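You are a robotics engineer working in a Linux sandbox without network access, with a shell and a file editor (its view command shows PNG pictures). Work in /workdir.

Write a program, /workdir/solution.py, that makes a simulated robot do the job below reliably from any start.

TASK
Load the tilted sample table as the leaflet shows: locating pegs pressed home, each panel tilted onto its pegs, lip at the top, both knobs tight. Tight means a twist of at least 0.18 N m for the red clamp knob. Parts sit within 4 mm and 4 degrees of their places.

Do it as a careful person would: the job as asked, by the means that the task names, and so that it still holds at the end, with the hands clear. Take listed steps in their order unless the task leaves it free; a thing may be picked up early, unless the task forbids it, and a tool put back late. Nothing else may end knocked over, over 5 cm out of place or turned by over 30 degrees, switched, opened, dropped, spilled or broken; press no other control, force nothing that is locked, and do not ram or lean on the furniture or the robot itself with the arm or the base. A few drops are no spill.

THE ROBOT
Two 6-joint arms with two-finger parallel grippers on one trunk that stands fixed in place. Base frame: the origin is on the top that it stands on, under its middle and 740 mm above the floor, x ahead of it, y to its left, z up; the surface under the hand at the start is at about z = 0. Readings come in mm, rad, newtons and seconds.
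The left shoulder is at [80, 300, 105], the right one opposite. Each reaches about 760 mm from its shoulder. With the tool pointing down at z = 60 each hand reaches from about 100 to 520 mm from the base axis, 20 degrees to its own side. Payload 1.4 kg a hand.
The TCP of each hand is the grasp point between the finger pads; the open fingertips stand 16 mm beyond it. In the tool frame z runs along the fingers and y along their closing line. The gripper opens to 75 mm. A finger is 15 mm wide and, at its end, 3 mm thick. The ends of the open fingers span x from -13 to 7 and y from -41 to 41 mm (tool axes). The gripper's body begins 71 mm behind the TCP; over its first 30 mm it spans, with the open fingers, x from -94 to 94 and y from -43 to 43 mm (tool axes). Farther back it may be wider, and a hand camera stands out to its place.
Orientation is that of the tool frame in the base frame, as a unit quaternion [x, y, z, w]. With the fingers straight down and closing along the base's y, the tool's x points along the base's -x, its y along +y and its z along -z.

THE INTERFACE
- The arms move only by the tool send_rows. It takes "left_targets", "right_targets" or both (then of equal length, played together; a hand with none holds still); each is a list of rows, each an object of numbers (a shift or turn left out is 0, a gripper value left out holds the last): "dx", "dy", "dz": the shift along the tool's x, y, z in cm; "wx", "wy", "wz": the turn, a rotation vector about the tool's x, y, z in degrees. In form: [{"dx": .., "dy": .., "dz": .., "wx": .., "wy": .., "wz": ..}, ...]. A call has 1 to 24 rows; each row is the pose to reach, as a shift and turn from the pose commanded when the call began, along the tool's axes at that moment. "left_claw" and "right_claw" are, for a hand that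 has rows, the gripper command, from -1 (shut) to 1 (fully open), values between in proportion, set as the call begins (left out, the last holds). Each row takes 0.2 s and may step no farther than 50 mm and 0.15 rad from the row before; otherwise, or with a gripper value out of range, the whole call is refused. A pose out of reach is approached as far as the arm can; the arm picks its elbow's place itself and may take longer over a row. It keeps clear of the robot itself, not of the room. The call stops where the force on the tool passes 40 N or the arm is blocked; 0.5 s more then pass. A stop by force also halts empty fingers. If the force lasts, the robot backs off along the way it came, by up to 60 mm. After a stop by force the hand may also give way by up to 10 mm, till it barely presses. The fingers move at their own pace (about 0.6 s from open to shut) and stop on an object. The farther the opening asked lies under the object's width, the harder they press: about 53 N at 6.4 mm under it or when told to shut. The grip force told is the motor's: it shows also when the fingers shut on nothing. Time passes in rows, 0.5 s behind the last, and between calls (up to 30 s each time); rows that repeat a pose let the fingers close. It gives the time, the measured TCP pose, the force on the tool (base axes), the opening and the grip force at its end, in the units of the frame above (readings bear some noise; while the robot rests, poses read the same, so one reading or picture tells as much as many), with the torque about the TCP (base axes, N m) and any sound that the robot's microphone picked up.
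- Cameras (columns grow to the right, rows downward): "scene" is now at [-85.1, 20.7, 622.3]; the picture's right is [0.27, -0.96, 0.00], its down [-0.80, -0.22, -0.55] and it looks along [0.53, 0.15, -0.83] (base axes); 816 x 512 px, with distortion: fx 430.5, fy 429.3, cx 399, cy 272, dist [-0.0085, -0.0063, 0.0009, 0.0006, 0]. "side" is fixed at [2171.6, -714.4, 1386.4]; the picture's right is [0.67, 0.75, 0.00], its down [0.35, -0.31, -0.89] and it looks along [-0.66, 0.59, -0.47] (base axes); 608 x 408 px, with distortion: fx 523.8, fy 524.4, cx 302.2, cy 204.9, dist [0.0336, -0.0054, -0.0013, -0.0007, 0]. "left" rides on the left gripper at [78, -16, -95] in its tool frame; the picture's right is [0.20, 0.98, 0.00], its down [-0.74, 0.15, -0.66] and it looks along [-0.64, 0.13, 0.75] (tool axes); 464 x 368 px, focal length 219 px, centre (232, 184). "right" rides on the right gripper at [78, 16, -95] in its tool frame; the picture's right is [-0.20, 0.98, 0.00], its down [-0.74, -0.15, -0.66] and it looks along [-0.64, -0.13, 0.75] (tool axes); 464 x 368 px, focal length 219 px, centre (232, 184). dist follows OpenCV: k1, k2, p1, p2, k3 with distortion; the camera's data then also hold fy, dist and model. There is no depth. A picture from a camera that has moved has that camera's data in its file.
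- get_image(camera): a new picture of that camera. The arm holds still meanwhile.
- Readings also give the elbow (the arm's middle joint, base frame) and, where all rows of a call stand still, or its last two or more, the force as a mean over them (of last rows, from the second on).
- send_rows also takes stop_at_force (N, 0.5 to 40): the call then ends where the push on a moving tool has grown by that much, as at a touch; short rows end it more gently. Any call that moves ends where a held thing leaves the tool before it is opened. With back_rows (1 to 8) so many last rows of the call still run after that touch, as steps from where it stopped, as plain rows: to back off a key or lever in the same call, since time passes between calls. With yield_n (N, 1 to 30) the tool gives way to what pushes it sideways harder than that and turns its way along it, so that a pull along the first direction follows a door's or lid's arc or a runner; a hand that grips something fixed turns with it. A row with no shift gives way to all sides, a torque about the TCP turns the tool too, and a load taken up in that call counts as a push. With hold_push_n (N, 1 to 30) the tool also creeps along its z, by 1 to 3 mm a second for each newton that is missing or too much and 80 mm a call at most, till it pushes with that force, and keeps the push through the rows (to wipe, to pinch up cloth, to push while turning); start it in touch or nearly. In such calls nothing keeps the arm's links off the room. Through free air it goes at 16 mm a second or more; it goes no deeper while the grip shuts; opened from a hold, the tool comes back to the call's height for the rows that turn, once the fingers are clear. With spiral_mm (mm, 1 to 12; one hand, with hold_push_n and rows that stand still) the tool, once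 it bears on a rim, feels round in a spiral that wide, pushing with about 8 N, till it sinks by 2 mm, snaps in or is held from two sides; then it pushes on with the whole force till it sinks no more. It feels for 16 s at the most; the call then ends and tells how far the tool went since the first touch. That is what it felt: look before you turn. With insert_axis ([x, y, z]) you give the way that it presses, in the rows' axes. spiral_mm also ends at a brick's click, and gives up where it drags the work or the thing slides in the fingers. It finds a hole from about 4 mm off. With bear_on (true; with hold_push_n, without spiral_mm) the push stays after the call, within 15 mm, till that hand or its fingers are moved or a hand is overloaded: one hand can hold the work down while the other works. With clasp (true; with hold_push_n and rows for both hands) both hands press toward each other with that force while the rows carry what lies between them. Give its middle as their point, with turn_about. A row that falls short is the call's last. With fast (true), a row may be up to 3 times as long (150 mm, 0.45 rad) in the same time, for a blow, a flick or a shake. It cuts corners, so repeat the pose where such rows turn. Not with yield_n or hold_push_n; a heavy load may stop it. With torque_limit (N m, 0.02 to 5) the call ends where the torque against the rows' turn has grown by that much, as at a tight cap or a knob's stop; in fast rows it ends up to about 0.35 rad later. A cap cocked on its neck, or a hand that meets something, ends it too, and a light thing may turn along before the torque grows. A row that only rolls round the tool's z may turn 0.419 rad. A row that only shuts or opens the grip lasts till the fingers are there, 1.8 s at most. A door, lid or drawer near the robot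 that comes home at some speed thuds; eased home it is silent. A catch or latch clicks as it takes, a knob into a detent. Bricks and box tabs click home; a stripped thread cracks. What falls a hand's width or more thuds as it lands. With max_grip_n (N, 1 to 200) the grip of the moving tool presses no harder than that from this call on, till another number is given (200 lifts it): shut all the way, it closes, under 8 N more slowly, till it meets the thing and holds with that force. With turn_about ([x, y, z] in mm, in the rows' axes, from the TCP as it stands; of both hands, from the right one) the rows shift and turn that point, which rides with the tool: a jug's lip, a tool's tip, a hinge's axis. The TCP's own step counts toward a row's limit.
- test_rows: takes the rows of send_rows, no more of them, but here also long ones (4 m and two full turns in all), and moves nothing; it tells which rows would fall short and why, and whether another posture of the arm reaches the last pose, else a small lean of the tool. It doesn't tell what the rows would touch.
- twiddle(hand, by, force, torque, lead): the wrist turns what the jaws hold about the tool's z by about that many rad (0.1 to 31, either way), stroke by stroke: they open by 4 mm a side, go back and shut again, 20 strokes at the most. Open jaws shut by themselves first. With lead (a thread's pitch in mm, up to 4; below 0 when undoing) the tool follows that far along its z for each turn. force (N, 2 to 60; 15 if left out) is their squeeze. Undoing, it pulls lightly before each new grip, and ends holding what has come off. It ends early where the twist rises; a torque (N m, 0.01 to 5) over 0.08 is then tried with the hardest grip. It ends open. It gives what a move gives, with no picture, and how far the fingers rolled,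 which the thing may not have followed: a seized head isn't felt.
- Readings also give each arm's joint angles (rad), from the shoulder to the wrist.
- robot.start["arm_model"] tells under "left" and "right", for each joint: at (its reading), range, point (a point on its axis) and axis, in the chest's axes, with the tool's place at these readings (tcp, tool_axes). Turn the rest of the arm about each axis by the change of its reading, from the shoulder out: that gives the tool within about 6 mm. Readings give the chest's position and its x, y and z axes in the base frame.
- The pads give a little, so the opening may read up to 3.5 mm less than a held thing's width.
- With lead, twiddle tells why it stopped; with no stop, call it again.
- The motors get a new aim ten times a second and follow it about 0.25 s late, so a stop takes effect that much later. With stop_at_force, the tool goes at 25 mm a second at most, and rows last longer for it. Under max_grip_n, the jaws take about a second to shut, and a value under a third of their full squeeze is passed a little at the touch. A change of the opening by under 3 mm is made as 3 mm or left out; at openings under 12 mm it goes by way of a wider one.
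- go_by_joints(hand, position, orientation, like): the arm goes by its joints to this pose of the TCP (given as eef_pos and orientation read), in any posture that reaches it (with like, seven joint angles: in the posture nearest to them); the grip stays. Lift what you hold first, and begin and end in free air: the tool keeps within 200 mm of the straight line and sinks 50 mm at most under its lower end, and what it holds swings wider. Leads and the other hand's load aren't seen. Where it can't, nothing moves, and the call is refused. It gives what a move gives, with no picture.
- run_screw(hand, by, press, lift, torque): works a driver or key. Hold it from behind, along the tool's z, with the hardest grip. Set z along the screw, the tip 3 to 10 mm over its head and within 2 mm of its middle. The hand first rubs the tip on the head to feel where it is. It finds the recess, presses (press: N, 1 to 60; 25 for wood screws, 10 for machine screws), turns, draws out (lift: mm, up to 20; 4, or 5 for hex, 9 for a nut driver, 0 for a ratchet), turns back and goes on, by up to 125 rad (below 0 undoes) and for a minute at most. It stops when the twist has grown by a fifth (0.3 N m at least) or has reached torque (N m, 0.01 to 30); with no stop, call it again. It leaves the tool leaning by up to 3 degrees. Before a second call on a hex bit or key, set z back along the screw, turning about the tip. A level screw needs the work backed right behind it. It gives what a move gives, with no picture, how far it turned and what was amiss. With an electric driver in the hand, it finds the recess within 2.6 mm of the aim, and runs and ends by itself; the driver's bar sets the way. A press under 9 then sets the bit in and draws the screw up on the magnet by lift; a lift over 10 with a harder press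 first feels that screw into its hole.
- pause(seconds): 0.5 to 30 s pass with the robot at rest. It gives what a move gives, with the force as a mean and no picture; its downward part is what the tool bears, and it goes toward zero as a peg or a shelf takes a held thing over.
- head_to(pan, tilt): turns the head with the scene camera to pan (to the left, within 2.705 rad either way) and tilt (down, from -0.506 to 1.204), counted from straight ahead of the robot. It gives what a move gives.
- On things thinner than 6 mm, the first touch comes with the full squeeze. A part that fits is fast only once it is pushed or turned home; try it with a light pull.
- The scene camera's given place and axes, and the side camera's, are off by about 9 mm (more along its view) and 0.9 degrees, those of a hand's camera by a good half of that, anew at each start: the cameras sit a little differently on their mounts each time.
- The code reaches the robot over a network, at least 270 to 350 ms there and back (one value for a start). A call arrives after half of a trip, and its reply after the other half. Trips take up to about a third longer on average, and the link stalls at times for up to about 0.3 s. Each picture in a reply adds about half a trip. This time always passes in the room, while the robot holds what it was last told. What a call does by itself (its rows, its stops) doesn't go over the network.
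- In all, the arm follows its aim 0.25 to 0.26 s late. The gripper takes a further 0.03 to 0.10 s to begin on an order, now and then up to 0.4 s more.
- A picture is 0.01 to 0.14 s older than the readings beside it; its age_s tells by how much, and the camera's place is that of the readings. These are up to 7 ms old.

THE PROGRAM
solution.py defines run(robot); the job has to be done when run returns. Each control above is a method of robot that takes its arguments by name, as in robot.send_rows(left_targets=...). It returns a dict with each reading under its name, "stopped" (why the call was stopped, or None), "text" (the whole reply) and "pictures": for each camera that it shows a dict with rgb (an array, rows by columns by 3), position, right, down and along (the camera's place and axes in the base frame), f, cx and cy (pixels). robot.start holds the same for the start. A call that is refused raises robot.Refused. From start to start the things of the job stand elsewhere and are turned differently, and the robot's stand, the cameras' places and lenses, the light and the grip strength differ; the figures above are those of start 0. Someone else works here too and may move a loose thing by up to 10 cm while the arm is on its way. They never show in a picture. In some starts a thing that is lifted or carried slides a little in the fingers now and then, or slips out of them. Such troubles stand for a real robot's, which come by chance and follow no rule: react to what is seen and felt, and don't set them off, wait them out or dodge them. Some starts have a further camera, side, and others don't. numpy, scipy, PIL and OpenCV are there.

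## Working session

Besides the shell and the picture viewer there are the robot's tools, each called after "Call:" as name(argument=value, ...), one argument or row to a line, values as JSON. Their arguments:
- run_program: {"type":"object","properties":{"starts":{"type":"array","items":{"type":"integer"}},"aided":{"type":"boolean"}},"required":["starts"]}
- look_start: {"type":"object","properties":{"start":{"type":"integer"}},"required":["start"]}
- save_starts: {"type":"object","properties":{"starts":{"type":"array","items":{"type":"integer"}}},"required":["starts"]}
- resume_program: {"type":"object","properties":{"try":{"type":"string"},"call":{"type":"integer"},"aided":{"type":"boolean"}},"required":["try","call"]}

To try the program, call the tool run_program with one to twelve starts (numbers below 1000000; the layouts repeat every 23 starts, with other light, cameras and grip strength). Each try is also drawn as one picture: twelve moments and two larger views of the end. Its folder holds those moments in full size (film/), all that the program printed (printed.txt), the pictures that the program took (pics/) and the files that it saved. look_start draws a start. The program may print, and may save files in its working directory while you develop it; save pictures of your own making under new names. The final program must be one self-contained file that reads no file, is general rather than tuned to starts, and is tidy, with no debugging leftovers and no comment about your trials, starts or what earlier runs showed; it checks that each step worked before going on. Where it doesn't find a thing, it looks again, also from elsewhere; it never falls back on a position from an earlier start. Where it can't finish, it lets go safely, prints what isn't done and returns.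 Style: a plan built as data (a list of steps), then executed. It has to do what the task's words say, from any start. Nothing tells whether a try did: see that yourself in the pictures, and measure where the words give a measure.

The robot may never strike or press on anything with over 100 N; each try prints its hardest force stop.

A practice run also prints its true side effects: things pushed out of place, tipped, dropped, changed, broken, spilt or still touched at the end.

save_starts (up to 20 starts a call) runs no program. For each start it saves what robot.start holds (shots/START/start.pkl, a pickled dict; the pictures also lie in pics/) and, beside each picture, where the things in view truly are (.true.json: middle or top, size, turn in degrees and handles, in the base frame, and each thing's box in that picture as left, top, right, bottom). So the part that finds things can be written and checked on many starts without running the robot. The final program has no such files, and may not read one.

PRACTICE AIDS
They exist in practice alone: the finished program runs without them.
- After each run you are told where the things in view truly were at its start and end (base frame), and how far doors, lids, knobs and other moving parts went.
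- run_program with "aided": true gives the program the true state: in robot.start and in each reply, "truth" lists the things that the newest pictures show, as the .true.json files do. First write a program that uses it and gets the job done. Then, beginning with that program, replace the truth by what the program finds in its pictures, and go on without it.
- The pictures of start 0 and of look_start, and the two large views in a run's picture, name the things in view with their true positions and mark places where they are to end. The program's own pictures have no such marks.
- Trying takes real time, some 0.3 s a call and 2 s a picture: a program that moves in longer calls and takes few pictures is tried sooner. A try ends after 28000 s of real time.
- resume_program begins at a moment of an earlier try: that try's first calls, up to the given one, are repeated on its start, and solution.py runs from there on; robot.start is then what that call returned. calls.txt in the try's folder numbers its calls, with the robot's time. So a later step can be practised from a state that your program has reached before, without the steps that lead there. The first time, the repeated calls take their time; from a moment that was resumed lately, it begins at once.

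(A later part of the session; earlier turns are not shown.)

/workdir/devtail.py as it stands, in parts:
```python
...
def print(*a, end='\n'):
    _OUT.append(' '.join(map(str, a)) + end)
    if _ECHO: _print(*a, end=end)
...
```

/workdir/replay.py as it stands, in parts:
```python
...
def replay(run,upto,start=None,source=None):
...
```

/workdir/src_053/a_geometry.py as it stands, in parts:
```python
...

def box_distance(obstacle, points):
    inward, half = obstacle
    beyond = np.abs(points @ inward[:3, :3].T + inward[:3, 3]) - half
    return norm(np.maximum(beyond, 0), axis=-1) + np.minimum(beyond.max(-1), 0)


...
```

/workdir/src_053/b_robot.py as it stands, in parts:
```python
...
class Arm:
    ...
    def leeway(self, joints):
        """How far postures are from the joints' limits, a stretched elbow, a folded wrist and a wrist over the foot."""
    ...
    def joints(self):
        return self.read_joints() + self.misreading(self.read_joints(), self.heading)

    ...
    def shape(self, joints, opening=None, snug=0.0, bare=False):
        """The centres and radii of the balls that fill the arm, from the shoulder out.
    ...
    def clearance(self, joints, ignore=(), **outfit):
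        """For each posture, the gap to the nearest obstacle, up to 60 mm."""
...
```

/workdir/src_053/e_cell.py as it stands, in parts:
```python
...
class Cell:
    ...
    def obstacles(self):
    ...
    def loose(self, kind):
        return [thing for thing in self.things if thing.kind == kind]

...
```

```bash
cd /workdir && cat src/g_jobs.py src/h_plan.py
```

```text
# ---------------------------------------------------------------- the steps of the job

def table_from(view):
    """The table's pose as a close view shows it, with the pegs that are in it as further marks."""
    cell = view.arm.cell
    pegs = [thing for thing in cell.loaded.values() if thing.kind == 'peg']
    for thing in cell.loaded.values():
        if thing not in pegs:
            view.hide(thing, cell.table())

    def edges(eye):
        bare = table_edges(eye)
        for peg in pegs:
            bare = bare.only(norm(bare.points - place(peg.pose), axis=-1) > HEAD_RADIUS)
        return Edges.join([bare] + [contour(carry(peg.pose, HEAD_BODY), 0, 16)(eye) for peg in pegs])

    fits = [view.fit(edges, cell.table(), [3, 3, 3, 0.01, 0.01, 0.01], reaches)
            for reaches in ((5, 3, 2, 2), (12, 9, 6, 4, 3, 2, 2))]
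    fit = max(fits, key=lambda fit: fit.support)
    print('table', fit.agreeing, round(fit.share, 2), to_vector(inv(cell.table()) @ fit.pose)[:3].round(1), end=' ')  # dev
    return fit.pose if fit.agreeing >= 12 and fit.share > 0.6 else cell.table()


def seatings(table, seat, in_hand, rolls=AROUND):
    """The ways that bring a held round thing down the table's normal to its seat."""
    return (table @ seat @ turn(Z, rolls))[:, None] @ shift(z=[50, 18, 0]) @ inv(in_hand)


def aim_at(arm, seat, rolls=AROUND):
    """Bring a held round thing before its seat and look at both; gives the pose that it is to have."""
    cell, thing = arm.cell, arm.held
    park(cell.other(arm))
    ways = seatings(cell.table(), seat, thing.pose, rolls)
    best = cheapest(rate(arm, ways, shunned(arm, ways[:, 2]), ['table'], opening=arm.width() + 24),
                    f'no way to the seat of the {thing}')
    arm.go(ways[best, 0])
    check_hold(arm)
    view = View(arm)
    refit_held(arm, view)
    return table_from(view) @ seat @ turn(Z, rolls[best])


def over_home(arm, home):
    """Where a held thing is, seen from its home."""
    return carry(inv(home), place(arm.pose() @ arm.held.pose))


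def bear_down(arm, home, forces, turned=np.eye(4)):
    """Push a held thing toward its home with one force after the other, keeping it square or turned as told."""
    in_hand, (x, y, z) = arm.held.pose, over_home(arm, home)
    square = arm.solve(home @ shift(x, y, z) @ turned @ inv(in_hand))
    square -= arm.misreading(square, arm.heading)
    return arm.send(square + arm.strain(np.outer(forces, -home[:3, Z]), place(in_hand)), learn=0)


SPOTS = np.c_[tuple(grid(*[np.linspace(-5, 5, 21)] * 2))]    # where a seat may truly lie


def catch_odds(spots):
    """How likely a thing set down at each of the spots is to find a seat at each of the SPOTS."""
    return 0.85 * np.exp(-(norm(spots[..., None, :] - SPOTS, axis=-1) / 1.5) ** 4)


def taps(arm, home, entry):
    """Set a held thing down again and again where its seat is likeliest; gives the height at which it comes to bear."""
    odds, drift = (1 + (SPOTS ** 2).sum(-1) / 3) ** -2.5, np.zeros(2)
    for _ in range(18):
        spot = SPOTS[np.argmax(catch_odds(SPOTS) @ odds)]
        over, under = (home @ shift(*spot - drift, entry + z) @ inv(arm.held.pose) for z in (10, -8))
        arm.line(over, learn=0)
        arm.line(under, pace=0.13, learn=0)
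        reached = over_home(arm, home)[:2]
        drift += 0.3 * (reached - spot)
        odds *= 1 - catch_odds(reached)
        print('tap', *over_home(arm, home).round(1), end=' ')  # dev
        bear_down(arm, home, [6, 9, 9])
        check_hold(arm)
        print('>', over_home(arm, home)[Z].round(1), end='; ')  # dev
        yield over_home(arm, home)[Z]


def finds_hole(arm, home):
    """Tap a held peg around its hole; tells whether the pin sank deep, or well below where it bore before."""
    rim = 0.0
    for height in taps(arm, home, PIN):
        if height < max(PIN - 5.5, rim - 3.7):
            return True
        rim = max(rim, height)
    return False


ROCKING = turn(Z, AROUND[::4]) @ turn(X, 0.045) @ turn(Z, -AROUND[::4])
PRESSES = [([12, 18, 18, 18], np.eye(4)), ([19, 25, 25, 25], np.eye(4)), ([26, 32, 32, 32], np.eye(4)),
           ([26] * len(ROCKING), ROCKING), ([26, 32, 32, 32], np.eye(4))]


def press_home(arm, home, snaps):
    """Push ever harder on a peg in its hole, and rock it where it jams; tells whether it snapped home."""
    for forces, turned in PRESSES:
        bear_down(arm, home, forces, turned)
        print(forces[-1], over_home(arm, home).round(1), arm.cell.snaps, end=' ')  # dev
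        if arm.cell.snaps > snaps or norm(over_home(arm, home)[:2]) > 7:
            break
    bear_down(arm, home, [forces[-1] / 2, 0, 0])
    print(arm.hand, over_home(arm, home).round(1))  # dev
    return arm.cell.snaps > snaps


def press_peg(arm, name, seat):
    for _ in range(2):
        home, snaps = aim_at(arm, seat), arm.cell.snaps
        if finds_hole(arm, home) and press_home(arm, home, snaps):
            let_go(arm, 44)
            arm.cell.loaded[name] = Thing('peg', seat)
            return
        arm.mishaps.append(arm.pose())
        arm.line(home @ shift(z=45) @ inv(arm.held.pose), learn=0)
    raise Setback(f'{name} did not go home')


def easiest(options):
    """Of several (arm, thing, grasp), the one that is simplest to carry out, or None."""
    costs = [grasp.rate(arm, thing, arm.cell.other(arm)).min() for arm, thing, grasp in options]
    return options[int(np.argmin(costs))] if np.isfinite(costs).any() else None


STEADY_REACH = 560.0    # beyond this an arm sets a pin down too unsteadily


def holder(cell):
    return next((arm for arm in cell.arms if arm.held), None)


def fetch_peg(cell, able):
    """Get a peg, by its head, into one of the hands that can set it."""
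    def pick(arms, stance, grasp):
        return easiest([(arm, peg, grasp) for arm in arms for peg in pegs if peg.stance() == stance])

    for _ in range(3):
        pegs = fetchable(cell, 'peg')
        if option := pick(able, 1, PEG_BY_HEAD):
            return take(*option)
        if option := pick(map(cell.other, able), 0, PEG_BY_PIN):
            take(*option)
            return hand_over(option[0])
        options = (pick(cell.arms, stance, replace(grasp, gap=gap)) for gap in (7, 5) for stance, grasp in PEG_TO_MOVE)
        if option := next(filter(None, options), None):
            take(*option)
            put_down(option[0], option[0] if cell.other(option[0]) in able else cell.other(option[0]), PEG_BY_PIN)
        else:
            look_closer(cell, pegs)
    raise Setback('no peg can be taken')


def set_peg(cell, hole):
    """Fetch a locating peg and press it home in a hole, counted from the left."""
    seat = shift(HOLES[hole - 1])
    ways = seatings(cell.table(), seat, inv(PEG_BY_HEAD.ways[0, 2]))
    fetch_peg(cell, [arm for arm in cell.arms if np.isfinite(rate(arm, ways, 0, ['table', cell.other(arm)]).min())
                     and norm((place(cell.table() @ seat) - foot(arm.hand))[:2]) < STEADY_REACH])
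    press_peg(holder(cell), f'peg {hole}', seat)


LOWER_EDGE = shift(0, -PANEL[Y], -SHEET)


def raised(up, out, tilt):
    """A panel's pose, seen from its home, with the lower edge up the slope and out from the plate."""
    return LOWER_EDGE @ shift(0, up, out) @ turn(X, np.asarray(tilt) * DEG) @ inv(LOWER_EDGE)


LAYING = raised([26, 16, 14, -7, -6], [42, 12, -3, -3, -2], [12, 12, 12, 12, -1.5])


def panel_seat(kind):
    return shift(SLOT_PITCH * (PANELS.index(kind) - 1), HEAD_RADIUS + PANEL[Y], SHEET)


def off_home(home, pose):
    """How a panel's lower edge lies off its home: a shift in mm and a turn in degrees."""
    return to_vector(inv(home @ LOWER_EDGE) @ pose @ LOWER_EDGE) / [1, 1, 1, DEG, DEG, DEG]


def tilt_in(arm, seat):
    """Stand a held panel on its pegs and tilt it onto the plate; tells whether it lies in its slot."""
    panel, view = arm.held, View(arm)
    check_hold(arm, view)
    if arm.clearance(arm.solve(arm.cell.table() @ seat @ inv(panel.pose)), snug=SNUG, bare=True).min() < -2:
        raise Setback(f'the {panel} has shifted too far in the fingers')
    way = table_from(view) @ seat @ LAYING @ inv(panel.pose)
    for goal, within in zip(way, (3, 1.5)):
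        arm.line(goal, pace=0.3)
        arm.settle(goal, within, depth=0.3, about=panel.pose @ LOWER_EDGE, lever=60)
        print(off_home(arm.cell.table() @ seat, arm.pose() @ panel.pose).round(1), end=' ')  # dev
    for goal in way[2:]:
        arm.line(goal, pace=0.2, learn=0)
    view = View(arm)
    shows = refit_held(arm, view)
    off = off_home(table_from(view) @ seat, view.tool() @ panel.pose)
    print('flat', off.round(1))  # dev
    return shows and np.all(np.abs(off) < [4.5, 4, 4, 3, 3, 3])


def stays_put(arm, seat):
    """Let a panel go in its slot and look at it; where it lies amiss, lift it out again."""
    in_hand, panel = arm.held.pose, let_go(arm, 32, 50)
    arm.grip(FULL_OPENING)
    view = View(arm)
    fit = fit_panel(view, panel.pose, view.free, [4, 4, 4, 0.04, 0.04, 0.04])
    view.hide(Thing(panel.kind, fit.pose), np.eye(4))
    home = table_from(view) @ seat
    print('final', fit.agreeing, round(fit.share, 2), off_home(home, fit.pose).round(1))  # dev
    if fit.share < 0.6 or np.all(np.abs(off_home(home, fit.pose)) < [3.8, 3.5, 3.5, 2.5, 2.5, 2.5]):
        return True
    close_in(arm, through(fit.pose[None] @ inv(in_hand))[0], PANEL_BY_LIP.opening)
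    panel.pose, arm.held, arm.held_width = in_hand, panel, arm.grip(0)
    return False


def lay_panel(arm):
    cell, panel = arm.cell, arm.held
    seat = panel_seat(panel.kind)
    park(cell.other(arm))
    arm.go(cell.table() @ seat @ LAYING[0] @ inv(panel.pose))
    for _ in range(4):
        if tilt_in(arm, seat) and stays_put(arm, seat):
            cell.loaded[panel.kind] = Thing(panel.kind, seat)
            return
        for pose in LAYING[1::-1]:
            arm.line(cell.table() @ seat @ pose @ inv(panel.pose), pace=0.3, learn=0)
    raise Setback(f'the {panel} does not go into its slot')


def load_panel(cell, kind):
    """Fetch a panel by its lip and tilt it onto its pegs, by way of the bench where no one grasp serves for both."""
    laying = cell.table() @ panel_seat(kind) @ np.array([*LAYING[:2], np.eye(4)])
    for _ in range(4):
        panel = fetchable(cell, kind)[0]
        by_lip = FAR_PANEL_BY_LIP if kind in cell.slid_from else PANEL_BY_LIP
        grasps = {arm: replace(by_lip, cost=rate(arm, laying @ by_lip.square[:, None], by_lip.cost, [cell.other(arm)], 5, True,
                                                 opening=by_lip.opening)) for arm in cell.arms}
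        if option := easiest([(arm, panel, grasp) for arm, grasp in grasps.items()]):
            take_panel(*option)
            return lay_panel(option[0])
        if option := easiest([(arm, panel, by_lip) for arm in cell.arms]):
            taker = min(cell.arms, key=lambda arm: np.mean(np.minimum(grasps[arm].cost, 10)))
            take_panel(*option)
            put_down(option[0], taker, grasps[taker])
        else:
            slide_nearer(cell.nearer(panel), panel)
    raise Setback(f'the {panel} cannot be taken')


KNOB_IN_HAND = inv(KNOB_BY_CAP.ways[0, 2])
THREAD, PITCH = 7.5, 1.2         # how far a knob runs down its stud, and how far in one turn
TIGHT = 0.3                      # the twist to be felt, in N m, with a margin over the 0.18 asked for
ROLL_STIFFNESS = 8.5             # of the whole arm, in N m per rad
BRISKLY = {'pace': 2.2, 'fast': True}


def knob_seat(stud):
    """Where a knob sits when its thread has just caught."""
    return shift(*STUDS[stud - 1], SHEET + THREAD)


def stroke(arm, stud):
    """The rolls about a stud, in clockwise order, through which an arm can turn a knob in one go."""
    cell = arm.cell
    ways = seatings(cell.table(), knob_seat(stud), KNOB_IN_HAND)
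    wrist = SIDE[arm.hand] * np.nan_to_num(arm.solve(ways[:, 2])[:, 5], nan=np.pi)
    costs = rate(arm, ways, 0, ['table', f'knob {stud}', cell.other(arm)], thorough=True, opening=56)
    order = np.argsort(wrist)
    runs = [list(run) for free, run in itertools.groupby(order, lambda k: costs[k] < 1.5 and abs(wrist[k]) < 1.3) if free]
    return np.unwrap(AROUND[max(runs, key=len, default=[])])


def catches(arm, home):
    """Give a knob that bears on its stud a part of a turn; tells whether the thread then holds it against a light pull."""
    bear_down(arm, home, np.full(9, 7), turn(Z, np.maximum(-0.08 * np.arange(1, 10), -0.64)))
    low = over_home(arm, home)
    arm.line(home @ shift(*low + [0, 0, 13]) @ turn(Z, -0.64) @ inv(arm.held.pose), pace=0.3, learn=0)
    print('rise', (over_home(arm, home) - low)[Z].round(1), end='; ')  # dev
    check_hold(arm)
    return over_home(arm, home)[Z] - low[Z] < 7


def thread_on(arm, stud):
    rolls = stroke(arm, stud)
    for _ in range(2):
        home = aim_at(arm, knob_seat(stud), rolls[len(rolls) // 2 - 3:][:2])
        if any(catches(arm, home) for _ in taps(arm, home, 0)):
            arm.line(home @ turn(Z, -0.64) @ inv(arm.held.pose), pace=0.3, learn=0)
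            let_go(arm, 50)
            arm.cell.loaded[f'knob {stud}'] = Thing('knob', knob_seat(stud))
            return
        arm.line(home @ shift(z=45) @ inv(arm.held.pose), learn=0)
    raise Setback('the knob does not catch on its stud')


def start_knob(cell, stud):
    """Fetch a knob and start it on a stud, counted from the left."""
    spans = {arm: len(stroke(arm, stud)) for arm in cell.arms}
    able = [arm for arm in cell.arms if spans[arm] >= max(7, max(spans.values()) - 3)]
    if not able:
        raise Setback('no hand can turn a knob on this stud')
    for _ in range(3):
        knobs = fetchable(cell, 'knob')
        if option := easiest([(arm, knob, KNOB_BY_CAP) for arm in able for knob in knobs]):
            take(*option)
            return thread_on(option[0], stud)
        if option := easiest([(arm, knob, KNOB_TO_MOVE) for arm in cell.arms for knob in knobs]):
            take(*option)
            put_down(option[0], option[0] if option[0] in able else able[0], KNOB_BY_CAP)
        else:
            look_closer(cell, knobs)
    raise Setback('no knob can be taken')


def twist(arm, goal):
    """The twist that the fingers bear at the end of a stroke, from the motors' torque and from how far the tool trails."""
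    pose = arm.pose()
    told = -np.dot(arm.read('moment'), pose[:3, Z]) - 0.08
    trailed = ROLL_STIFFNESS * (to_vector(inv(pose) @ goal)[5] - 0.007)
    print(f'({told:.2f} {trailed:.2f})' if told + trailed > 0.15 else '.', end=' ')  # dev
    return (told + 2 * trailed) / 3


def turn_knob(arm, poses, squeeze):
    """One stroke through tool poses; gives the twist at its end, or None where it was cut short."""
    arm.settle(poses[0], 2.5)
    if abs(arm.grip(0, squeeze) - KNOB_BY_CAP.width) > 3.5:
        raise Setback('the fingers missed the knob')
    reply = arm.follow(arm.solve(poses[1:]), learn=0, **(BRISKLY if len(poses) > 4 else {'pace': 0.5}))
    felt = None if reply['stopped'] else twist(arm, poses[-1])
    arm.grip(44)
    return felt


def tighten_knob(cell, stud):
    """Run a knob down stroke by stroke. The squeeze is so light that the fingers slip on it once it is tight."""
    knob = cell.loaded[f'knob {stud}']
    arm = max(cell.arms, key=lambda arm: len(stroke(arm, stud)) - norm(place(arm.pose() - cell.table() @ knob.pose)) / 60)
    rolls = stroke(arm, stud)
    at = len(rolls) // 2
    park(cell.other(arm))
    arm.go(seatings(cell.table(), knob.pose, KNOB_IN_HAND, rolls)[at, 0], FULL_OPENING)
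    table = table_from(View(arm))
    close_in(arm, seatings(table, knob.pose, KNOB_IN_HAND, rolls)[at], 44)
    squeeze, resists = 25, False
    for _ in range(60):
        poses = seatings(table, knob.pose, KNOB_IN_HAND, rolls)[:, 2]
        first, last = (len(rolls) // 2 - 2, len(rolls) // 2 + 1) if resists else (0, len(rolls) - 1)
        at = np.argmin(norm(poses[:, :3, X] - arm.pose()[:3, X], axis=-1))
        arm.settle(poses[at], 6)    # a knob that gets tight may have rolled the fingers aside
        arm.must(arm.follow(arm.solve(poses[np.linspace(at, first, abs(at - first) + 1).astype(int)]), **BRISKLY))
        felt = turn_knob(arm, poses[first:last + 1], squeeze)
        if resists and felt is not None and felt > TIGHT:
            print('tight', squeeze, knob.pose[Z, 3].round(1))  # dev
            return arm.line(arm.pose() @ shift(z=-50))
        squeeze += 8 * (resists and felt is not None and felt > 0.12)
        resists = felt is None or felt > 0.12
        knob.pose[Z, 3] = max(knob.pose[Z, 3] - PITCH * (rolls[first] - rolls[last]) / (2 * np.pi), SHEET)
    raise Setback('the knob does not get tight')


def inspect(cell):
    """With the hands clear of the table, see that every part sits in its place."""
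    park(cell.right)
    unseen = dict(cell.loaded)
    for distance, dip in ((340, 45), (300, 55), (300, 35)):
        posture = viewpoint(cell.left, carry(cell.table(), table_marks()), distance, line_of_sight(0, dip * DEG))
        cell.left.go(posture, FULL_OPENING)
        view = View(cell.left)
        table = view.fit(table_edges, cell.table(), [2, 2, 2, 0.005, 0.005, 0.005], (3, 2, 2)).pose
        for name, thing in list(unseen.items()):
            fit = fit_thing(view, thing.kind, table @ thing.pose, [2, 2, 1, 0.01, 0.01, 0.03])
            print(name, round(fit.share, 2), carry(inv(table @ thing.pose), place(fit.pose)).round(1), end=' ')  # dev
            if fit.share > 0.5 and norm(place(fit.pose - table @ thing.pose)) < 4:
                del unseen[name]
        print()  # dev
        if not unseen:
            return
    raise Setback('not seen in place: ' + ', '.join(unseen))


# ---------------------------------------------------------------- the plan

@dataclass
class Step:
    title: str
    action: object
    arguments: tuple = ()


PLAN = [
    Step('study the table with the left hand', study_table, ('left',)),
    Step('survey the left of the bench', survey, ('left',)),
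    Step('study the table with the right hand', study_table, ('right',)),
    Step('survey the right of the bench', survey, ('right',)),
    Step('find all parts', take_stock),
    *[Step(f'press peg {hole} home', set_peg, (hole,)) for hole in (6, 5, 4, 3, 2, 1)],
    *[Step(f'tilt the {kind} panel onto its pegs', load_panel, (kind,)) for kind in PANELS],
    Step('start the left knob', start_knob, (1,)),
    Step('tighten the left knob', tighten_knob, (1,)),
    Step('start the right knob', start_knob, (2,)),
    Step('tighten the right knob', tighten_knob, (2,)),
    Step('look over the loaded table', inspect),
]
TRIES = 12


def back_off(arm):
    """Draw an arm back from whatever it is close to."""
    if not arm.held and arm.width() < 44:
        arm.grip(44)
    if arm.clearance(arm.joints()).min() < 15:
        ways = np.array([arm.pose() @ shift(z=-40), shift(z=40) @ arm.pose()])
        joints = arm.solve(ways)
        gaps = np.where(arm.leeway(joints) > 0, arm.clearance(np.nan_to_num(joints)), -np.inf)
        arm.line(ways[np.argmax(gaps + [10, 0])], pace=0.3)


def free_hands(cell):
    """Get both arms clear and lay down what they hold."""
    for action in (back_off, lambda arm: arm.held and put_down(arm)):
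        for arm in cell.arms:
            try:
                action(arm)
            except (Setback, cell.robot.Refused) as trouble:
                print(f'While freeing the {arm.hand} hand: {trouble}.')


def carry_out(cell, step):
    """Do a step, starting it afresh after a setback; tells whether it got done."""
    for _ in range(TRIES):
        try:
            step.action(cell, *step.arguments)
            return True
        except (Setback, cell.robot.Refused, np.linalg.LinAlgError) as trouble:
            print(f'Setback in "{step.title}": {trouble}.')
            free_hands(cell)
            if holder(cell):
                break
    return False


def withdraw(cell):
    for arm in cell.arms:
        if arm.held:
            park(arm)
            put_down(arm)
        park(arm)


def run(robot):
    cell = Cell(robot)
    undone = list(itertools.dropwhile(lambda step: carry_out(cell, step), PLAN))
    if undone:
        carry_out(cell, Step('withdraw the arms', withdraw))
        print('Not done: ' + '; '.join(step.title for step in undone) + '.')
    else:
        print('The table is loaded.')
```

```bash
cd /workdir && cat replay.py calls.py show.py dev.py exp/full.py; python3 calls.py 54_152 300 316
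```

```text
"""replay(run, upto): the run's own program on its logged replies, stopping before call upto+1; gives (namespace, cell, traceback frames)"""
import pickle,glob,sys,numpy as np
class Halt(BaseException): pass
def replay(run,upto,start=None,source=None):
    a=str(run).split('_');folder=glob.glob(f'/workdir/runs/{int(a[0]):03d}_start'+(a[1] if len(a)>1 else '*'))[0]
    d=pickle.load(open(folder+'/log.pkl','rb'));ns={'__name__':'prog'}
    import types;m=types.ModuleType('prog');sys.modules['prog']=m;ns=m.__dict__
    exec(compile(source or open(folder+'/solution.py').read(),'prog','exec'),ns)
    ck=max(k for k in d['ck'] if k<=upto) if start is None else start
    class R:
        class Refused(Exception): pass
        n=ck
        def __getattr__(s,name):
            def g(**kw):
                if s.n>=upto: s.last=(name,kw);raise Halt()
                s.n+=1;e=d['log'][s.n-d['first']];assert e[0]==name,(s.n,e[0],name);return e[2]
            return g
    cell=ns['_loads'](d['ck'][ck][1]);cell.robot=R();ns['_ECHO']=False
    try: ns['experiment'](cell)
    except Halt:
        tb=sys.exc_info()[2];fr=[]
        while tb: fr.append(tb.tb_frame);tb=tb.tb_next
        return ns,cell,{f.f_code.co_name:f.f_locals for f in fr}
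"""calls.py RUN a b"""
from dev import *
d=load(sys.argv[1])
for c in range(int(sys.argv[2]),int(sys.argv[3])+1):
    n,kw,r=entry(d,c)
    if 'time' not in r: print(c,n,kw);continue
    h='left' if 'left_targets' in kw or kw.get('hand')=='left' else 'right'
    extra=[l for l in r['text'].split('\n') if not l.startswith(('left_','right_','chest','head pan','time')) and 'joints allow' not in l]
    print(c,n,h[0],r['time'],len(kw.get(h+'_targets',[])),{k:(np.round(v,2).tolist() if not isinstance(v,str) else v) for k,v in kw.items() if 'targets' not in k},r[h+'_eef_pos'],'F',r[h+'_ft_force'],r.get(h+'_mean force',''),'w',r[h+'_gripper_width'],extra)
"""show.py RUN first last [scale]: the pictures of a run"""
from dev import *
d=load(sys.argv[1]);vs=d['views'][int(sys.argv[2]):(int(sys.argv[3]) or None)];s=float(sys.argv[4]) if len(sys.argv)>4 else 1
ims=[up(entry(d,v['call'])[2]['pictures'][v['hand']]['rgb'],s) for v in vs]
save('a',montage(ims,min(len(ims),int(1900/464/s)),[f"{v['call']}{v['hand'][0]}" for v in vs]))
"""offline access to the program's names and to logged runs"""
import glob,pickle,sys,os
from tools import *
exec(compile(''.join(open(f).read() for f in sorted(glob.glob('/workdir/src/*.py')))+open('/workdir/devtail.py').read(),'prog','exec'))
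class Fake:
    Refused=RuntimeError
    def __init__(s,start): s.start=start;s.n=0;s.next=None
    def get_image(s,camera): return s.next
def rundir(run):
    a=str(run).split('_');return glob.glob(f'/workdir/runs/{int(a[0]):03d}_start'+(a[1] if len(a)>1 else '*'))[0]
def load(run): return pickle.load(open(rundir(run)+'/log.pkl','rb'))
def cell_of(d,call=None):
    c=_loads(d['end'] if call is None else d['ck'][call][1]);c.robot=Fake(None)
    c.snaps=getattr(c,'snaps',0);c.slid_from=getattr(c,'slid_from',{})
    for a in c.arms:
        if not hasattr(a,'seen_tcp'): a.seen_tcp=None
        if not hasattr(a,'stand'): a.stand=np.zeros(6)
    return c
def entry(d,call): return d['log'][call-d['first']]
def reading_at(d,call):
    while 'time' not in entry(d,call)[2]: call-=1
    return entry(d,call)[2]
def view_of(d,cell,v):
    if isinstance(v,int): v=[w for w in d['views'] if w['call']==v][0]
    arm=getattr(cell,v['hand']);arm.heading=v['heading'];cell.reading=reading_at(d,v['call'])
    cell.robot.next=entry(d,v['call'])[2];cell.robot.n=v['call'];w=View(arm);_VIEWS.clear();w.raw=cell.robot.next['pictures'][v['hand']]['rgb'];w.truth=cell.robot.next.get('truth');return w
def dots(view,pts,s=2,col=(255,0,0),im=None,mask=False):
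    if im is None:
        im=view.raw.copy()
        if mask: im[view.free==0]//=2
        im=up(im,s)
    pts=np.asarray(pts,float).reshape(-1,3);seen=carry(inv(view.camera()),pts)
    for p in (view.flatten(seen[seen[:,2]>10])+.5)*s-.5:
        if abs(p).max()<5000: cv2.circle(im,(int(round(p[0])),int(round(p[1]))),0 if s<2 else 1,col,-1)
    return im
def recal(d,n=17):
    """the logged study of the table, done again with the present code"""
    c=cell_of(d)
    vs=[view_of(d,c,v) for v in d['views'][:n]]
    fits=[v.fit(table_edges,c.table(),[30]*3+[.1]*3,(5,3,2,2)) for v in vs]
    S_=[(v.arm,Sighting.of(v,f)) for v,f in zip(vs,fits) if f.share>.7 and f.agreeing>=70]
    for a in c.arms: a.sightings=[s for b,s in S_ if b is a]
    c.misfits=calibrate(c);return c
def truth_pose(t):
    M=shift(*t['centre'])@turn(2,t['yaw']*DEG)
    return M
def true_table(c): return shift(332+50*round((c.table_place[0]-332)/50),50*round(c.table_place[1]/50),63.5)@turn(Z,-np.pi/2)@turn(X,47*DEG)
def experiment(cell):
    first = getattr(cell, 'step', 0)
    if not hasattr(cell, 'slid_from'): cell.slid_from = {}
    for k, step in list(enumerate(PLAN))[first:]:
        cell.step = k; mark(cell, step.title)
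        if k == 5: print(cell.table_place, cell.leaflet_front, [(t.kind[:3], t.middle().round().tolist()) for t in cell.things])
        if not carry_out(cell, step):
            print('NOT DONE', step.title); carry_out(cell, Step('withdraw', withdraw)); break
    else: print('ALL DONE', cell.reading['time'])
    print('setbacks:', [l[11:].strip()[:70] for l in _OUT if l.startswith(('Setback', 'While'))], 'NOT DONE' if any('NOT DONE' in l for l in _OUT) else 'DONE')
300 send_rows r 606.4 2 {} [397.4, 97.8, 231.8] F [-1.2, 0.7, 1.6]  w 1.2 []
301 send_rows r 607.7 2 {} [398.2, 98.4, 231.7] F [-1.3, 0.3, -0.1]  w 1.2 []
302 send_rows r 608.9 2 {} [399.0, 99.1, 233.2] F [1.2, 1.0, -2.1]  w 1.2 []
303 send_rows r 610.6 4 {} [404.8, 97.7, 223.5] F [0.6, 3.6, 3.4]  w 1.2 []
304 send_rows r 612.4 5 {} [390.9, 99.8, 215.6] F [4.0, 7.9, 3.7]  w 1.2 []
305 send_rows r 615.8 13 {} [423.5, 98.4, 198.3] F [-7.2, -10.2, -5.5]  w 1.2 []
306 get_image {'camera': 'right'}
307 send_rows r 618.8 3 {'max_grip_n': 200, 'right_claw': -0.15} [423.6, 99.4, 198.1] F [-4.0, -6.3, -3.1] [-3.72, -4.94, -2.44] w 32.4 []
308 send_rows r 620.7 5 {} [386.3, 89.0, 228.1] F [-0.1, -2.8, -4.6]  w 32.4 []
309 send_rows r 622.3 3 {'max_grip_n': 200, 'right_claw': 1.0} [386.3, 88.6, 229.2] F [0.5, -1.0, -3.5] [0.47, -0.99, -2.99] w 74.5 []
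310 get_image {'camera': 'right'}
311 send_rows r 626.5 13 {} [451.7, -254.4, 337.0] F [5.0, 2.7, 6.2]  w 74.5 []
312 send_rows r 630.0 13 {} [239.1, -448.0, 278.9] F [1.8, 0.1, 3.6]  w 74.5 []
313 send_rows l 634.5 18 {'left_claw': 1.0} [271.7, 335.7, 109.3] F [2.2, 1.3, 3.0]  w 74.9 []
314 get_image {'camera': 'left'}
315 send_rows l 637.2 6 {} [267.0, 345.1, 147.6] F [-3.2, -2.6, -3.7]  w 74.9 []
316 send_rows l 639.5 6 {} [262.4, 354.9, 185.7] F [-2.0, -2.1, -4.2]  w 74.9 []
```

```bash
cd /workdir && export OMP_NUM_THREADS=1 && cat src/e_cell.py && python3 show.py 54_152 -3 0 1.3
```

```text
# ---------------------------------------------------------------- the work cell

class Cell:
    """The robot and all that it knows of its bench."""

    def __init__(self, robot):
        self.robot, self.reading = robot, robot.start
        self.chance = np.random.default_rng(0)
        self.left, self.right = self.arms = [Arm(self, hand) for hand in ('left', 'right')]
        self.table_place = None    # x, y and yaw
        self.leaflet_front = None
        self.things = []           # what lies loose on the bench
        self.rests = {}            # the pose of each panel where it lay on its rest
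        self.slid_from = {}        # the pose of each panel before it was drawn nearer
        self.loaded = {}           # what is on the table, with its pose there
        self.lost_at = (300, 0)    # where a thing last went missing
        self.snaps = 0             # how often a peg has been heard to snap home

    def call(self, control, **arguments):
        self.reading = getattr(self.robot, control)(**arguments)
        self.snaps += 'snap' in self.reading.get('heard', '')
        return self.reading

    def other(self, arm):
        return self.right if arm is self.left else self.left

    def nearer(self, thing):
        return min(self.arms, key=lambda arm: norm(thing.middle() - foot(arm.hand)))

    def table(self):
        return table_pose(*self.table_place)

    def fixtures(self):
        yield 'mast', box(np.eye(4), [-170, -62, 0], [2, 62, 800])
        for arm in self.arms:
            yield arm.hand, box(shift(*foot(arm.hand)), [-50, -50, 0], [50, 50, 110])
        if self.table_place is not None:
            yield 'table', box(self.table(), [*PLATE[0], -12], [*PLATE[1], 6])
            level = self.table() @ turn(X, -TILT)
            for side in (-1, 1):
                yield 'table', box(level, [side * 169 - 26, -12, -ROW_HEIGHT], [side * 169 + 26, 150, 8 - ROW_HEIGHT])
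                yield 'table', box(self.table(), [side * 169 - 10, 0, -60], [side * 169 + 10, 150, 0])
        if self.leaflet_front is not None:
            yield 'leaflet', box(shift(self.leaflet_front) @ turn(Y, LEAFLET_LEAN), [0, 190, 0], [100, 820, 300])
        for name, thing in self.loaded.items():
            for part in BOXES[thing.kind]:
                yield name, box(self.table() @ thing.pose, *part)

    def obstacles(self):
        yield from self.fixtures()
        yield 'foot', box(np.eye(4), [-43, -43, 0], [43, 43, 61])
        for arm in self.arms:
            yield 'foot', box(shift(*foot(arm.hand)), [-60, -121, 0], [60, 121, 14])
        for pose in self.rests.values():
            yield 'rest', box(pose, *REST_BOX)
        for thing in self.things:
            for part in BOXES[thing.kind]:
                yield thing, box(thing.pose, *part)

    def loose(self, kind):
        return [thing for thing in self.things if thing.kind == kind]

    def forget(self, thing):
        self.things = [other for other in self.things if other is not thing]
        self.lost_at = thing.middle()[:2]


def park(arm):
    """Bring an arm up and aside, out of the other's way."""
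    posture = np.array([-0.7, -0.55, 1.75, 1.15, np.pi / 2, 0])
    if np.abs(arm.joints() - posture).max() > 0.1:
        arm.go(posture)


def sight_table(cell, view, reaches):
    """Find the table in a view, seeking ever farther from its supposed place, and learn from it where it shows well."""
    for reach in reaches:
        guess = cell.table() if reach is None else spot_table(view, cell.table(), np.array(reach))
        fit = view.fit(table_edges, guess, [30] * 3 + [0.1] * 3, (8, 6, 4, 3, 2, 2))
        if fit.agreeing >= 70 and fit.share >= 0.7:
            view.arm.sightings.append(Sighting.of(view, fit))
            calibrate(cell)
            return


def sight_fingers(views):
    """Find the fingers in the mean of several views, in which all else is blurred."""
    view = views[-1]
    fit = view.fit(finger_edges, view.tool(), [4, 4, 4, 0.01, 0.01, 0.01], (10, 7, 5, 3, 2, 2),
                   np.mean([each.rgb for each in views], 0), np.ones_like(view.free))
    print('fingers', fit.agreeing, to_vector(inv(view.tool()) @ fit.pose)[:3].round(1))  # dev
    if fit.share > 0.8:
        view.arm.seen_tcp = place(inv(view.camera()) @ fit.pose)


TABLE_VIEWS = [  # distance, bearing and dip of the line of sight, roll of the wrist, place in the picture
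    (330, 0, 50, None, (0, 0)), (240, -25, 55, -80, (0.1, 0)), (200, 10, 35, -30, (-0.2, 0)),
    (270, -35, 30, 0, (0.3, -0.1)), (210, 0, 65, 30, (0, 0)), (250, 10, 45, 85, (0, -0.1)),
    (190, -30, 40, 60, (0, 0.1)), (300, -10, 55, 10, (-0.2, 0))]


def line_of_sight(bearing, dip):
    return np.array([np.cos(bearing) * np.cos(dip), np.sin(bearing) * np.cos(dip), -np.sin(dip)])


def study_table(cell, hand):
    """Look at the table from many sides, to learn its place and the arm's errors."""
    arm, views = getattr(cell, hand), []
    park(cell.other(arm))
    if not any(each.sightings for each in cell.arms):
        cell.table_place = np.array([350.0, 100, 0])
        arm.go(viewpoint(arm, carry(cell.table(), table_marks() * [1.5, 1, 1]), 420, line_of_sight(0, 50 * DEG)))
        sight_table(cell, View(arm), [(170, 70)])
    for distance, bearing, dip, roll, aside in TABLE_VIEWS:
        marks = table_marks()
        marks = marks[SIDE[hand] * marks[:, X] > 130 - 1.1 * distance]
        toward = line_of_sight(-SIDE[hand] * bearing * DEG, dip * DEG)
        arm.go(viewpoint(arm, carry(cell.table(), marks), distance, toward, roll and roll * DEG, aside), FULL_OPENING)
        views.append(View(arm))
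        sight_table(cell, views[-1], [None, (20, 20), (50, 50)] if len(arm.sightings) > 2 else [(50, 50), (170, 70)])
    sight_fingers(views)
    misfits = calibrate(cell, afresh=True)[arm] if arm.sightings else np.array([])
    print('misfits', misfits.round(1), cell.table_place)  # dev
    if (misfits < 4).sum() < 6:
        raise Setback(f'the views of the {hand} camera do not agree')


def look(arm):
    """Take a picture, bring what is known of the loose things up to date and give those seen."""
    cell, view = arm.cell, View(arm)
    cell.leaflet_front = find_leaflet(view, uncovered(view, 'leaflet')) or cell.leaflet_front
    free = uncovered(view)
    found = find_things(view, free)
    eye, seen = place(view.camera()), []
    for new in found:
        new.seen_from = norm(new.middle() - eye)
        same = [old for old in cell.loose(new.kind) if old not in seen and
                (new.kind not in ('peg', 'knob') or norm(old.middle() - new.middle()) < 18)]
        old = min(same, key=lambda old: norm(old.middle() - new.middle()), default=None)
        if old is None:
            cell.things.append(new)
        elif new.seen_from < max(old.seen_from, 260) or norm(old.middle() - new.middle()) > max(12, 0.06 * new.seen_from):
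            old.pose, old.seen_from = new.pose, new.seen_from
        seen.append(old or new)
        if new.kind in PANELS and new.pose[Z, 3] > REST_HEIGHT / 2:
            cell.rests[new.kind] = seen[-1].pose
    pale, bench = colours(view)['silver'], is_bench(view.rgb)
    for old in cell.things:
        pixel = view.project(old.middle())
        if old not in seen and norm(old.middle() - eye) < 400 and view.shows(pixel, free):
            column, row = pixel.astype(int)
            patch = (~pale if old.kind == 'peg' else bench)[row - 3:row + 4, column - 3:column + 4]
            if patch.mean() > 0.7:
                cell.forget(old)
    return seen


def still_there(arm, thing):
    """Look for a thing from close by. One that does not show three times running has to be searched for anew."""
    thing.misses = 0 if thing in look(arm) else thing.misses + 1
    if thing.misses >= 3:
        arm.cell.forget(thing)
    return not thing.misses


def face(arm, point, distance, swing):
    """Aim an arm's camera down at a point on the bench."""
    park(arm.cell.other(arm))
    bearing = np.arctan2(*(point - foot(arm.hand))[1::-1]) + swing
    arm.go(viewpoint(arm, point, distance, line_of_sight(bearing, 66 * DEG)), FULL_OPENING)


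def look_at(arm, point, distance=290, swing=0.0):
    face(arm, point, distance, swing)
    look(arm)


def look_closer(cell, things):
    """Measure things anew from close by, each from a side drawn by chance."""
    for thing in things:
        face(cell.nearer(thing), thing.middle(), 200, cell.chance.uniform(-1, 1))
        still_there(cell.nearer(thing), thing)


SURVEY = {'left': [(200, 200), (220, 380), (140, 470), (430, 450), (520, 400)],
          'right': [(130, -90), (280, -20), (280, -220), (230, -400), (430, -400), (450, -190), (580, -150), (600, -370)]}


def survey(cell, hand):
    """Look over an arm's side of the bench."""
    for x, y in SURVEY[hand]:
        look_at(getattr(cell, hand), np.array([x, y, 15.0]))


STOCK = {'block': 1, 'peg': 6, 'knob': 2, **dict.fromkeys(PANELS, 1)}


def missing(cell, kinds=STOCK):
    """The kinds of which fewer are accounted for than the job has."""
    known = cell.things + list(cell.loaded.values()) + [arm.held for arm in cell.arms if arm.held]
    return [kind for kind in kinds if sum(thing.kind == kind for thing in known) < STOCK[kind]]


def search(cell, found, looks=None):
    """Look over the bench, outward from where a thing went missing and from two sides, till found() holds."""
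    spots = np.c_[tuple(grid(np.arange(130, 700, 130.0), np.arange(-520, 600, 130.0)))]
    spots = np.vstack([cell.lost_at, spots[np.argsort(norm(spots - cell.lost_at, axis=-1))]])
    for (swing, distance), (x, y) in itertools.product(((0.5, 290), (-0.8, 240)), spots[:looks]):
        if found():
            return
        try:
            look_at(cell.left if y > 60 else cell.right, np.array([x, y, 15.0]), distance, swing)
        except Setback:
            continue


def take_stock(cell):
    """Search on for whatever the survey has not shown."""
    search(cell, lambda: not missing(cell))


def fetchable(cell, kind):
    """The loose things of a kind, after a search for any that has gone missing."""
    search(cell, lambda: not missing(cell, [kind]), 4)
    search(cell, lambda: cell.loose(kind))
    if not cell.loose(kind):
        raise Setback(f'no {Thing(kind, None)} is to be found')
    return cell.loose(kind)
```

View /workdir/v/a.png

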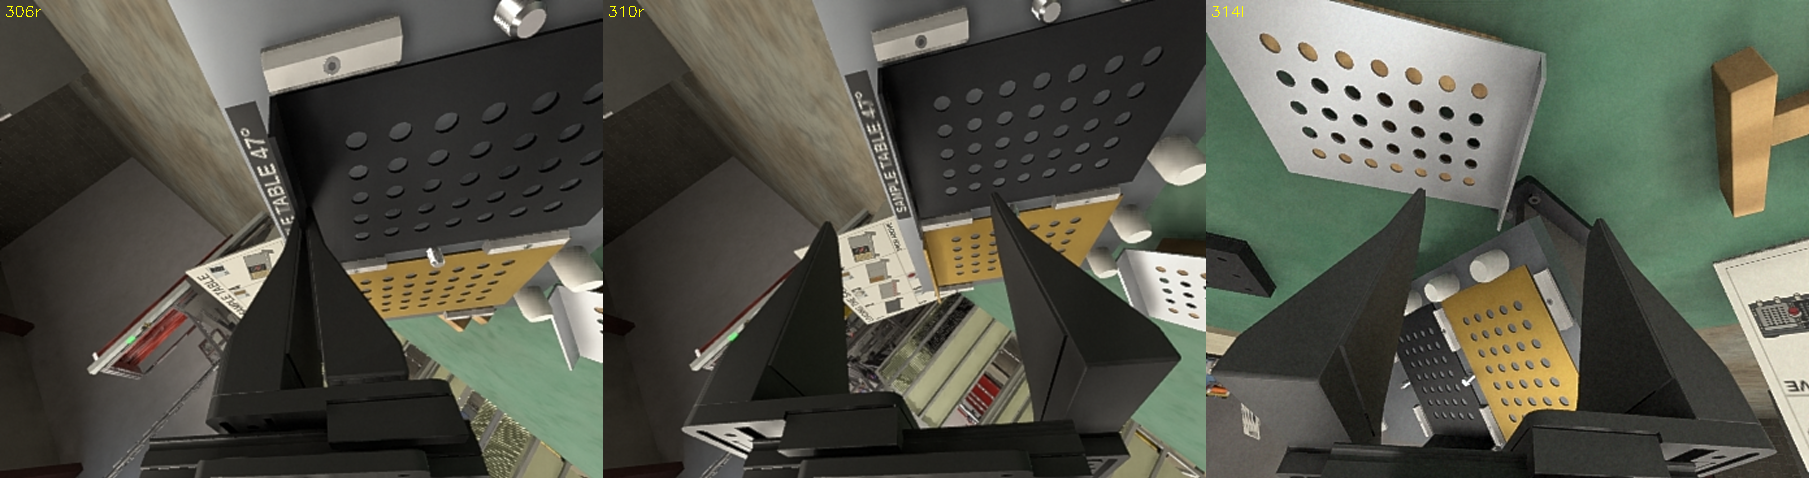

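```bash
cd /workdir && export OMP_NUM_THREADS=1 && cat > t152.py <<'EOF'
from replay import *
np.set_printoptions(precision=3,suppress=True,linewidth=160)
for upto in (312,313,314,315):
    ns,cell,fr=replay('54_152',upto)
    a=cell.left
    print(upto,list(fr), a.joints(), a.clearance(a.joints()), a.leeway(a.joints()))
    if upto in (313,314):
        p=cell.loose('silver')[0];print(p.pose)
    j=a.joints()
    c,r=a.shape(np.atleast_2d(j))
    for name,ob in cell.obstacles():
        g=(ns['box_distance'](ob,c)-r)
        if g.min()<25: print('   ',name,g.min().round(1),g.argmin())
    up,outer=5,10
    own=np.vstack([c[0,:5],ns['foot']('left')+[0,0,45]])
    ap=np.linalg.norm(c[0,outer:,None]-own,axis=-1)-r[outer:,None]-55
    print('   own',ap.min(),np.unravel_index(ap.argmin(),ap.shape),len(r))
EOF
python3 t152.py
```

```text
312 ['replay', 'experiment', 'carry_out', 'load_panel', 'take_panel', 'approach', 'go', 'follow', 'send', 'call', 'g'] [-0.71 -0.56  1.74  1.15  1.55  0.  ] [32.95] 0.3800915377095281
    left -59.7 0
   own 83.62269988858915 (np.int64(23), np.int64(2)) 82
313 ['replay', 'experiment', 'carry_out', 'load_panel', 'take_panel', 'approach', 'still_there', 'look', '_vi', '__init__', 'g'] [-0.17 -0.28  2.12  1.22  1.32 -1.14] [27.78] 0.3755375878656322
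[[  0.55   0.83   0.   211.82]
 [ -0.83   0.55   0.01 275.87]
 [  0.    -0.01   1.    32.99]
 [  0.     0.     0.     1.  ]]
    left -59.6 0
   own 76.83282105170574 (np.int64(43), np.int64(0)) 82
314 ['replay', 'experiment', 'carry_out', 'free_hands', 'back_off', 'line', 'follow', 'send', 'call', 'g'] [-0.17 -0.28  2.12  1.22  1.32 -1.14] [13.53] 0.3755375878656322
[[ -0.55  -0.84   0.   216.02]
 [  0.84  -0.55   0.01 276.98]
 [ -0.     0.01   1.    32.49]
 [  0.     0.     0.     1.  ]]
    left -59.6 0
    silver panel 13.5 0
   own 76.83282105170574 (np.int64(43), np.int64(0)) 82
315 ['replay', 'experiment', 'carry_out', 'free_hands', 'back_off', 'line', 'follow', 'send', 'call', 'g'] [-0.22 -0.28  1.96  1.39  1.31 -1.19] [13.95] 0.21155847913057446
    left -59.6 0
    silver panel 13.9 0
   own 86.51552950871559 (np.int64(34), np.int64(0)) 82
```

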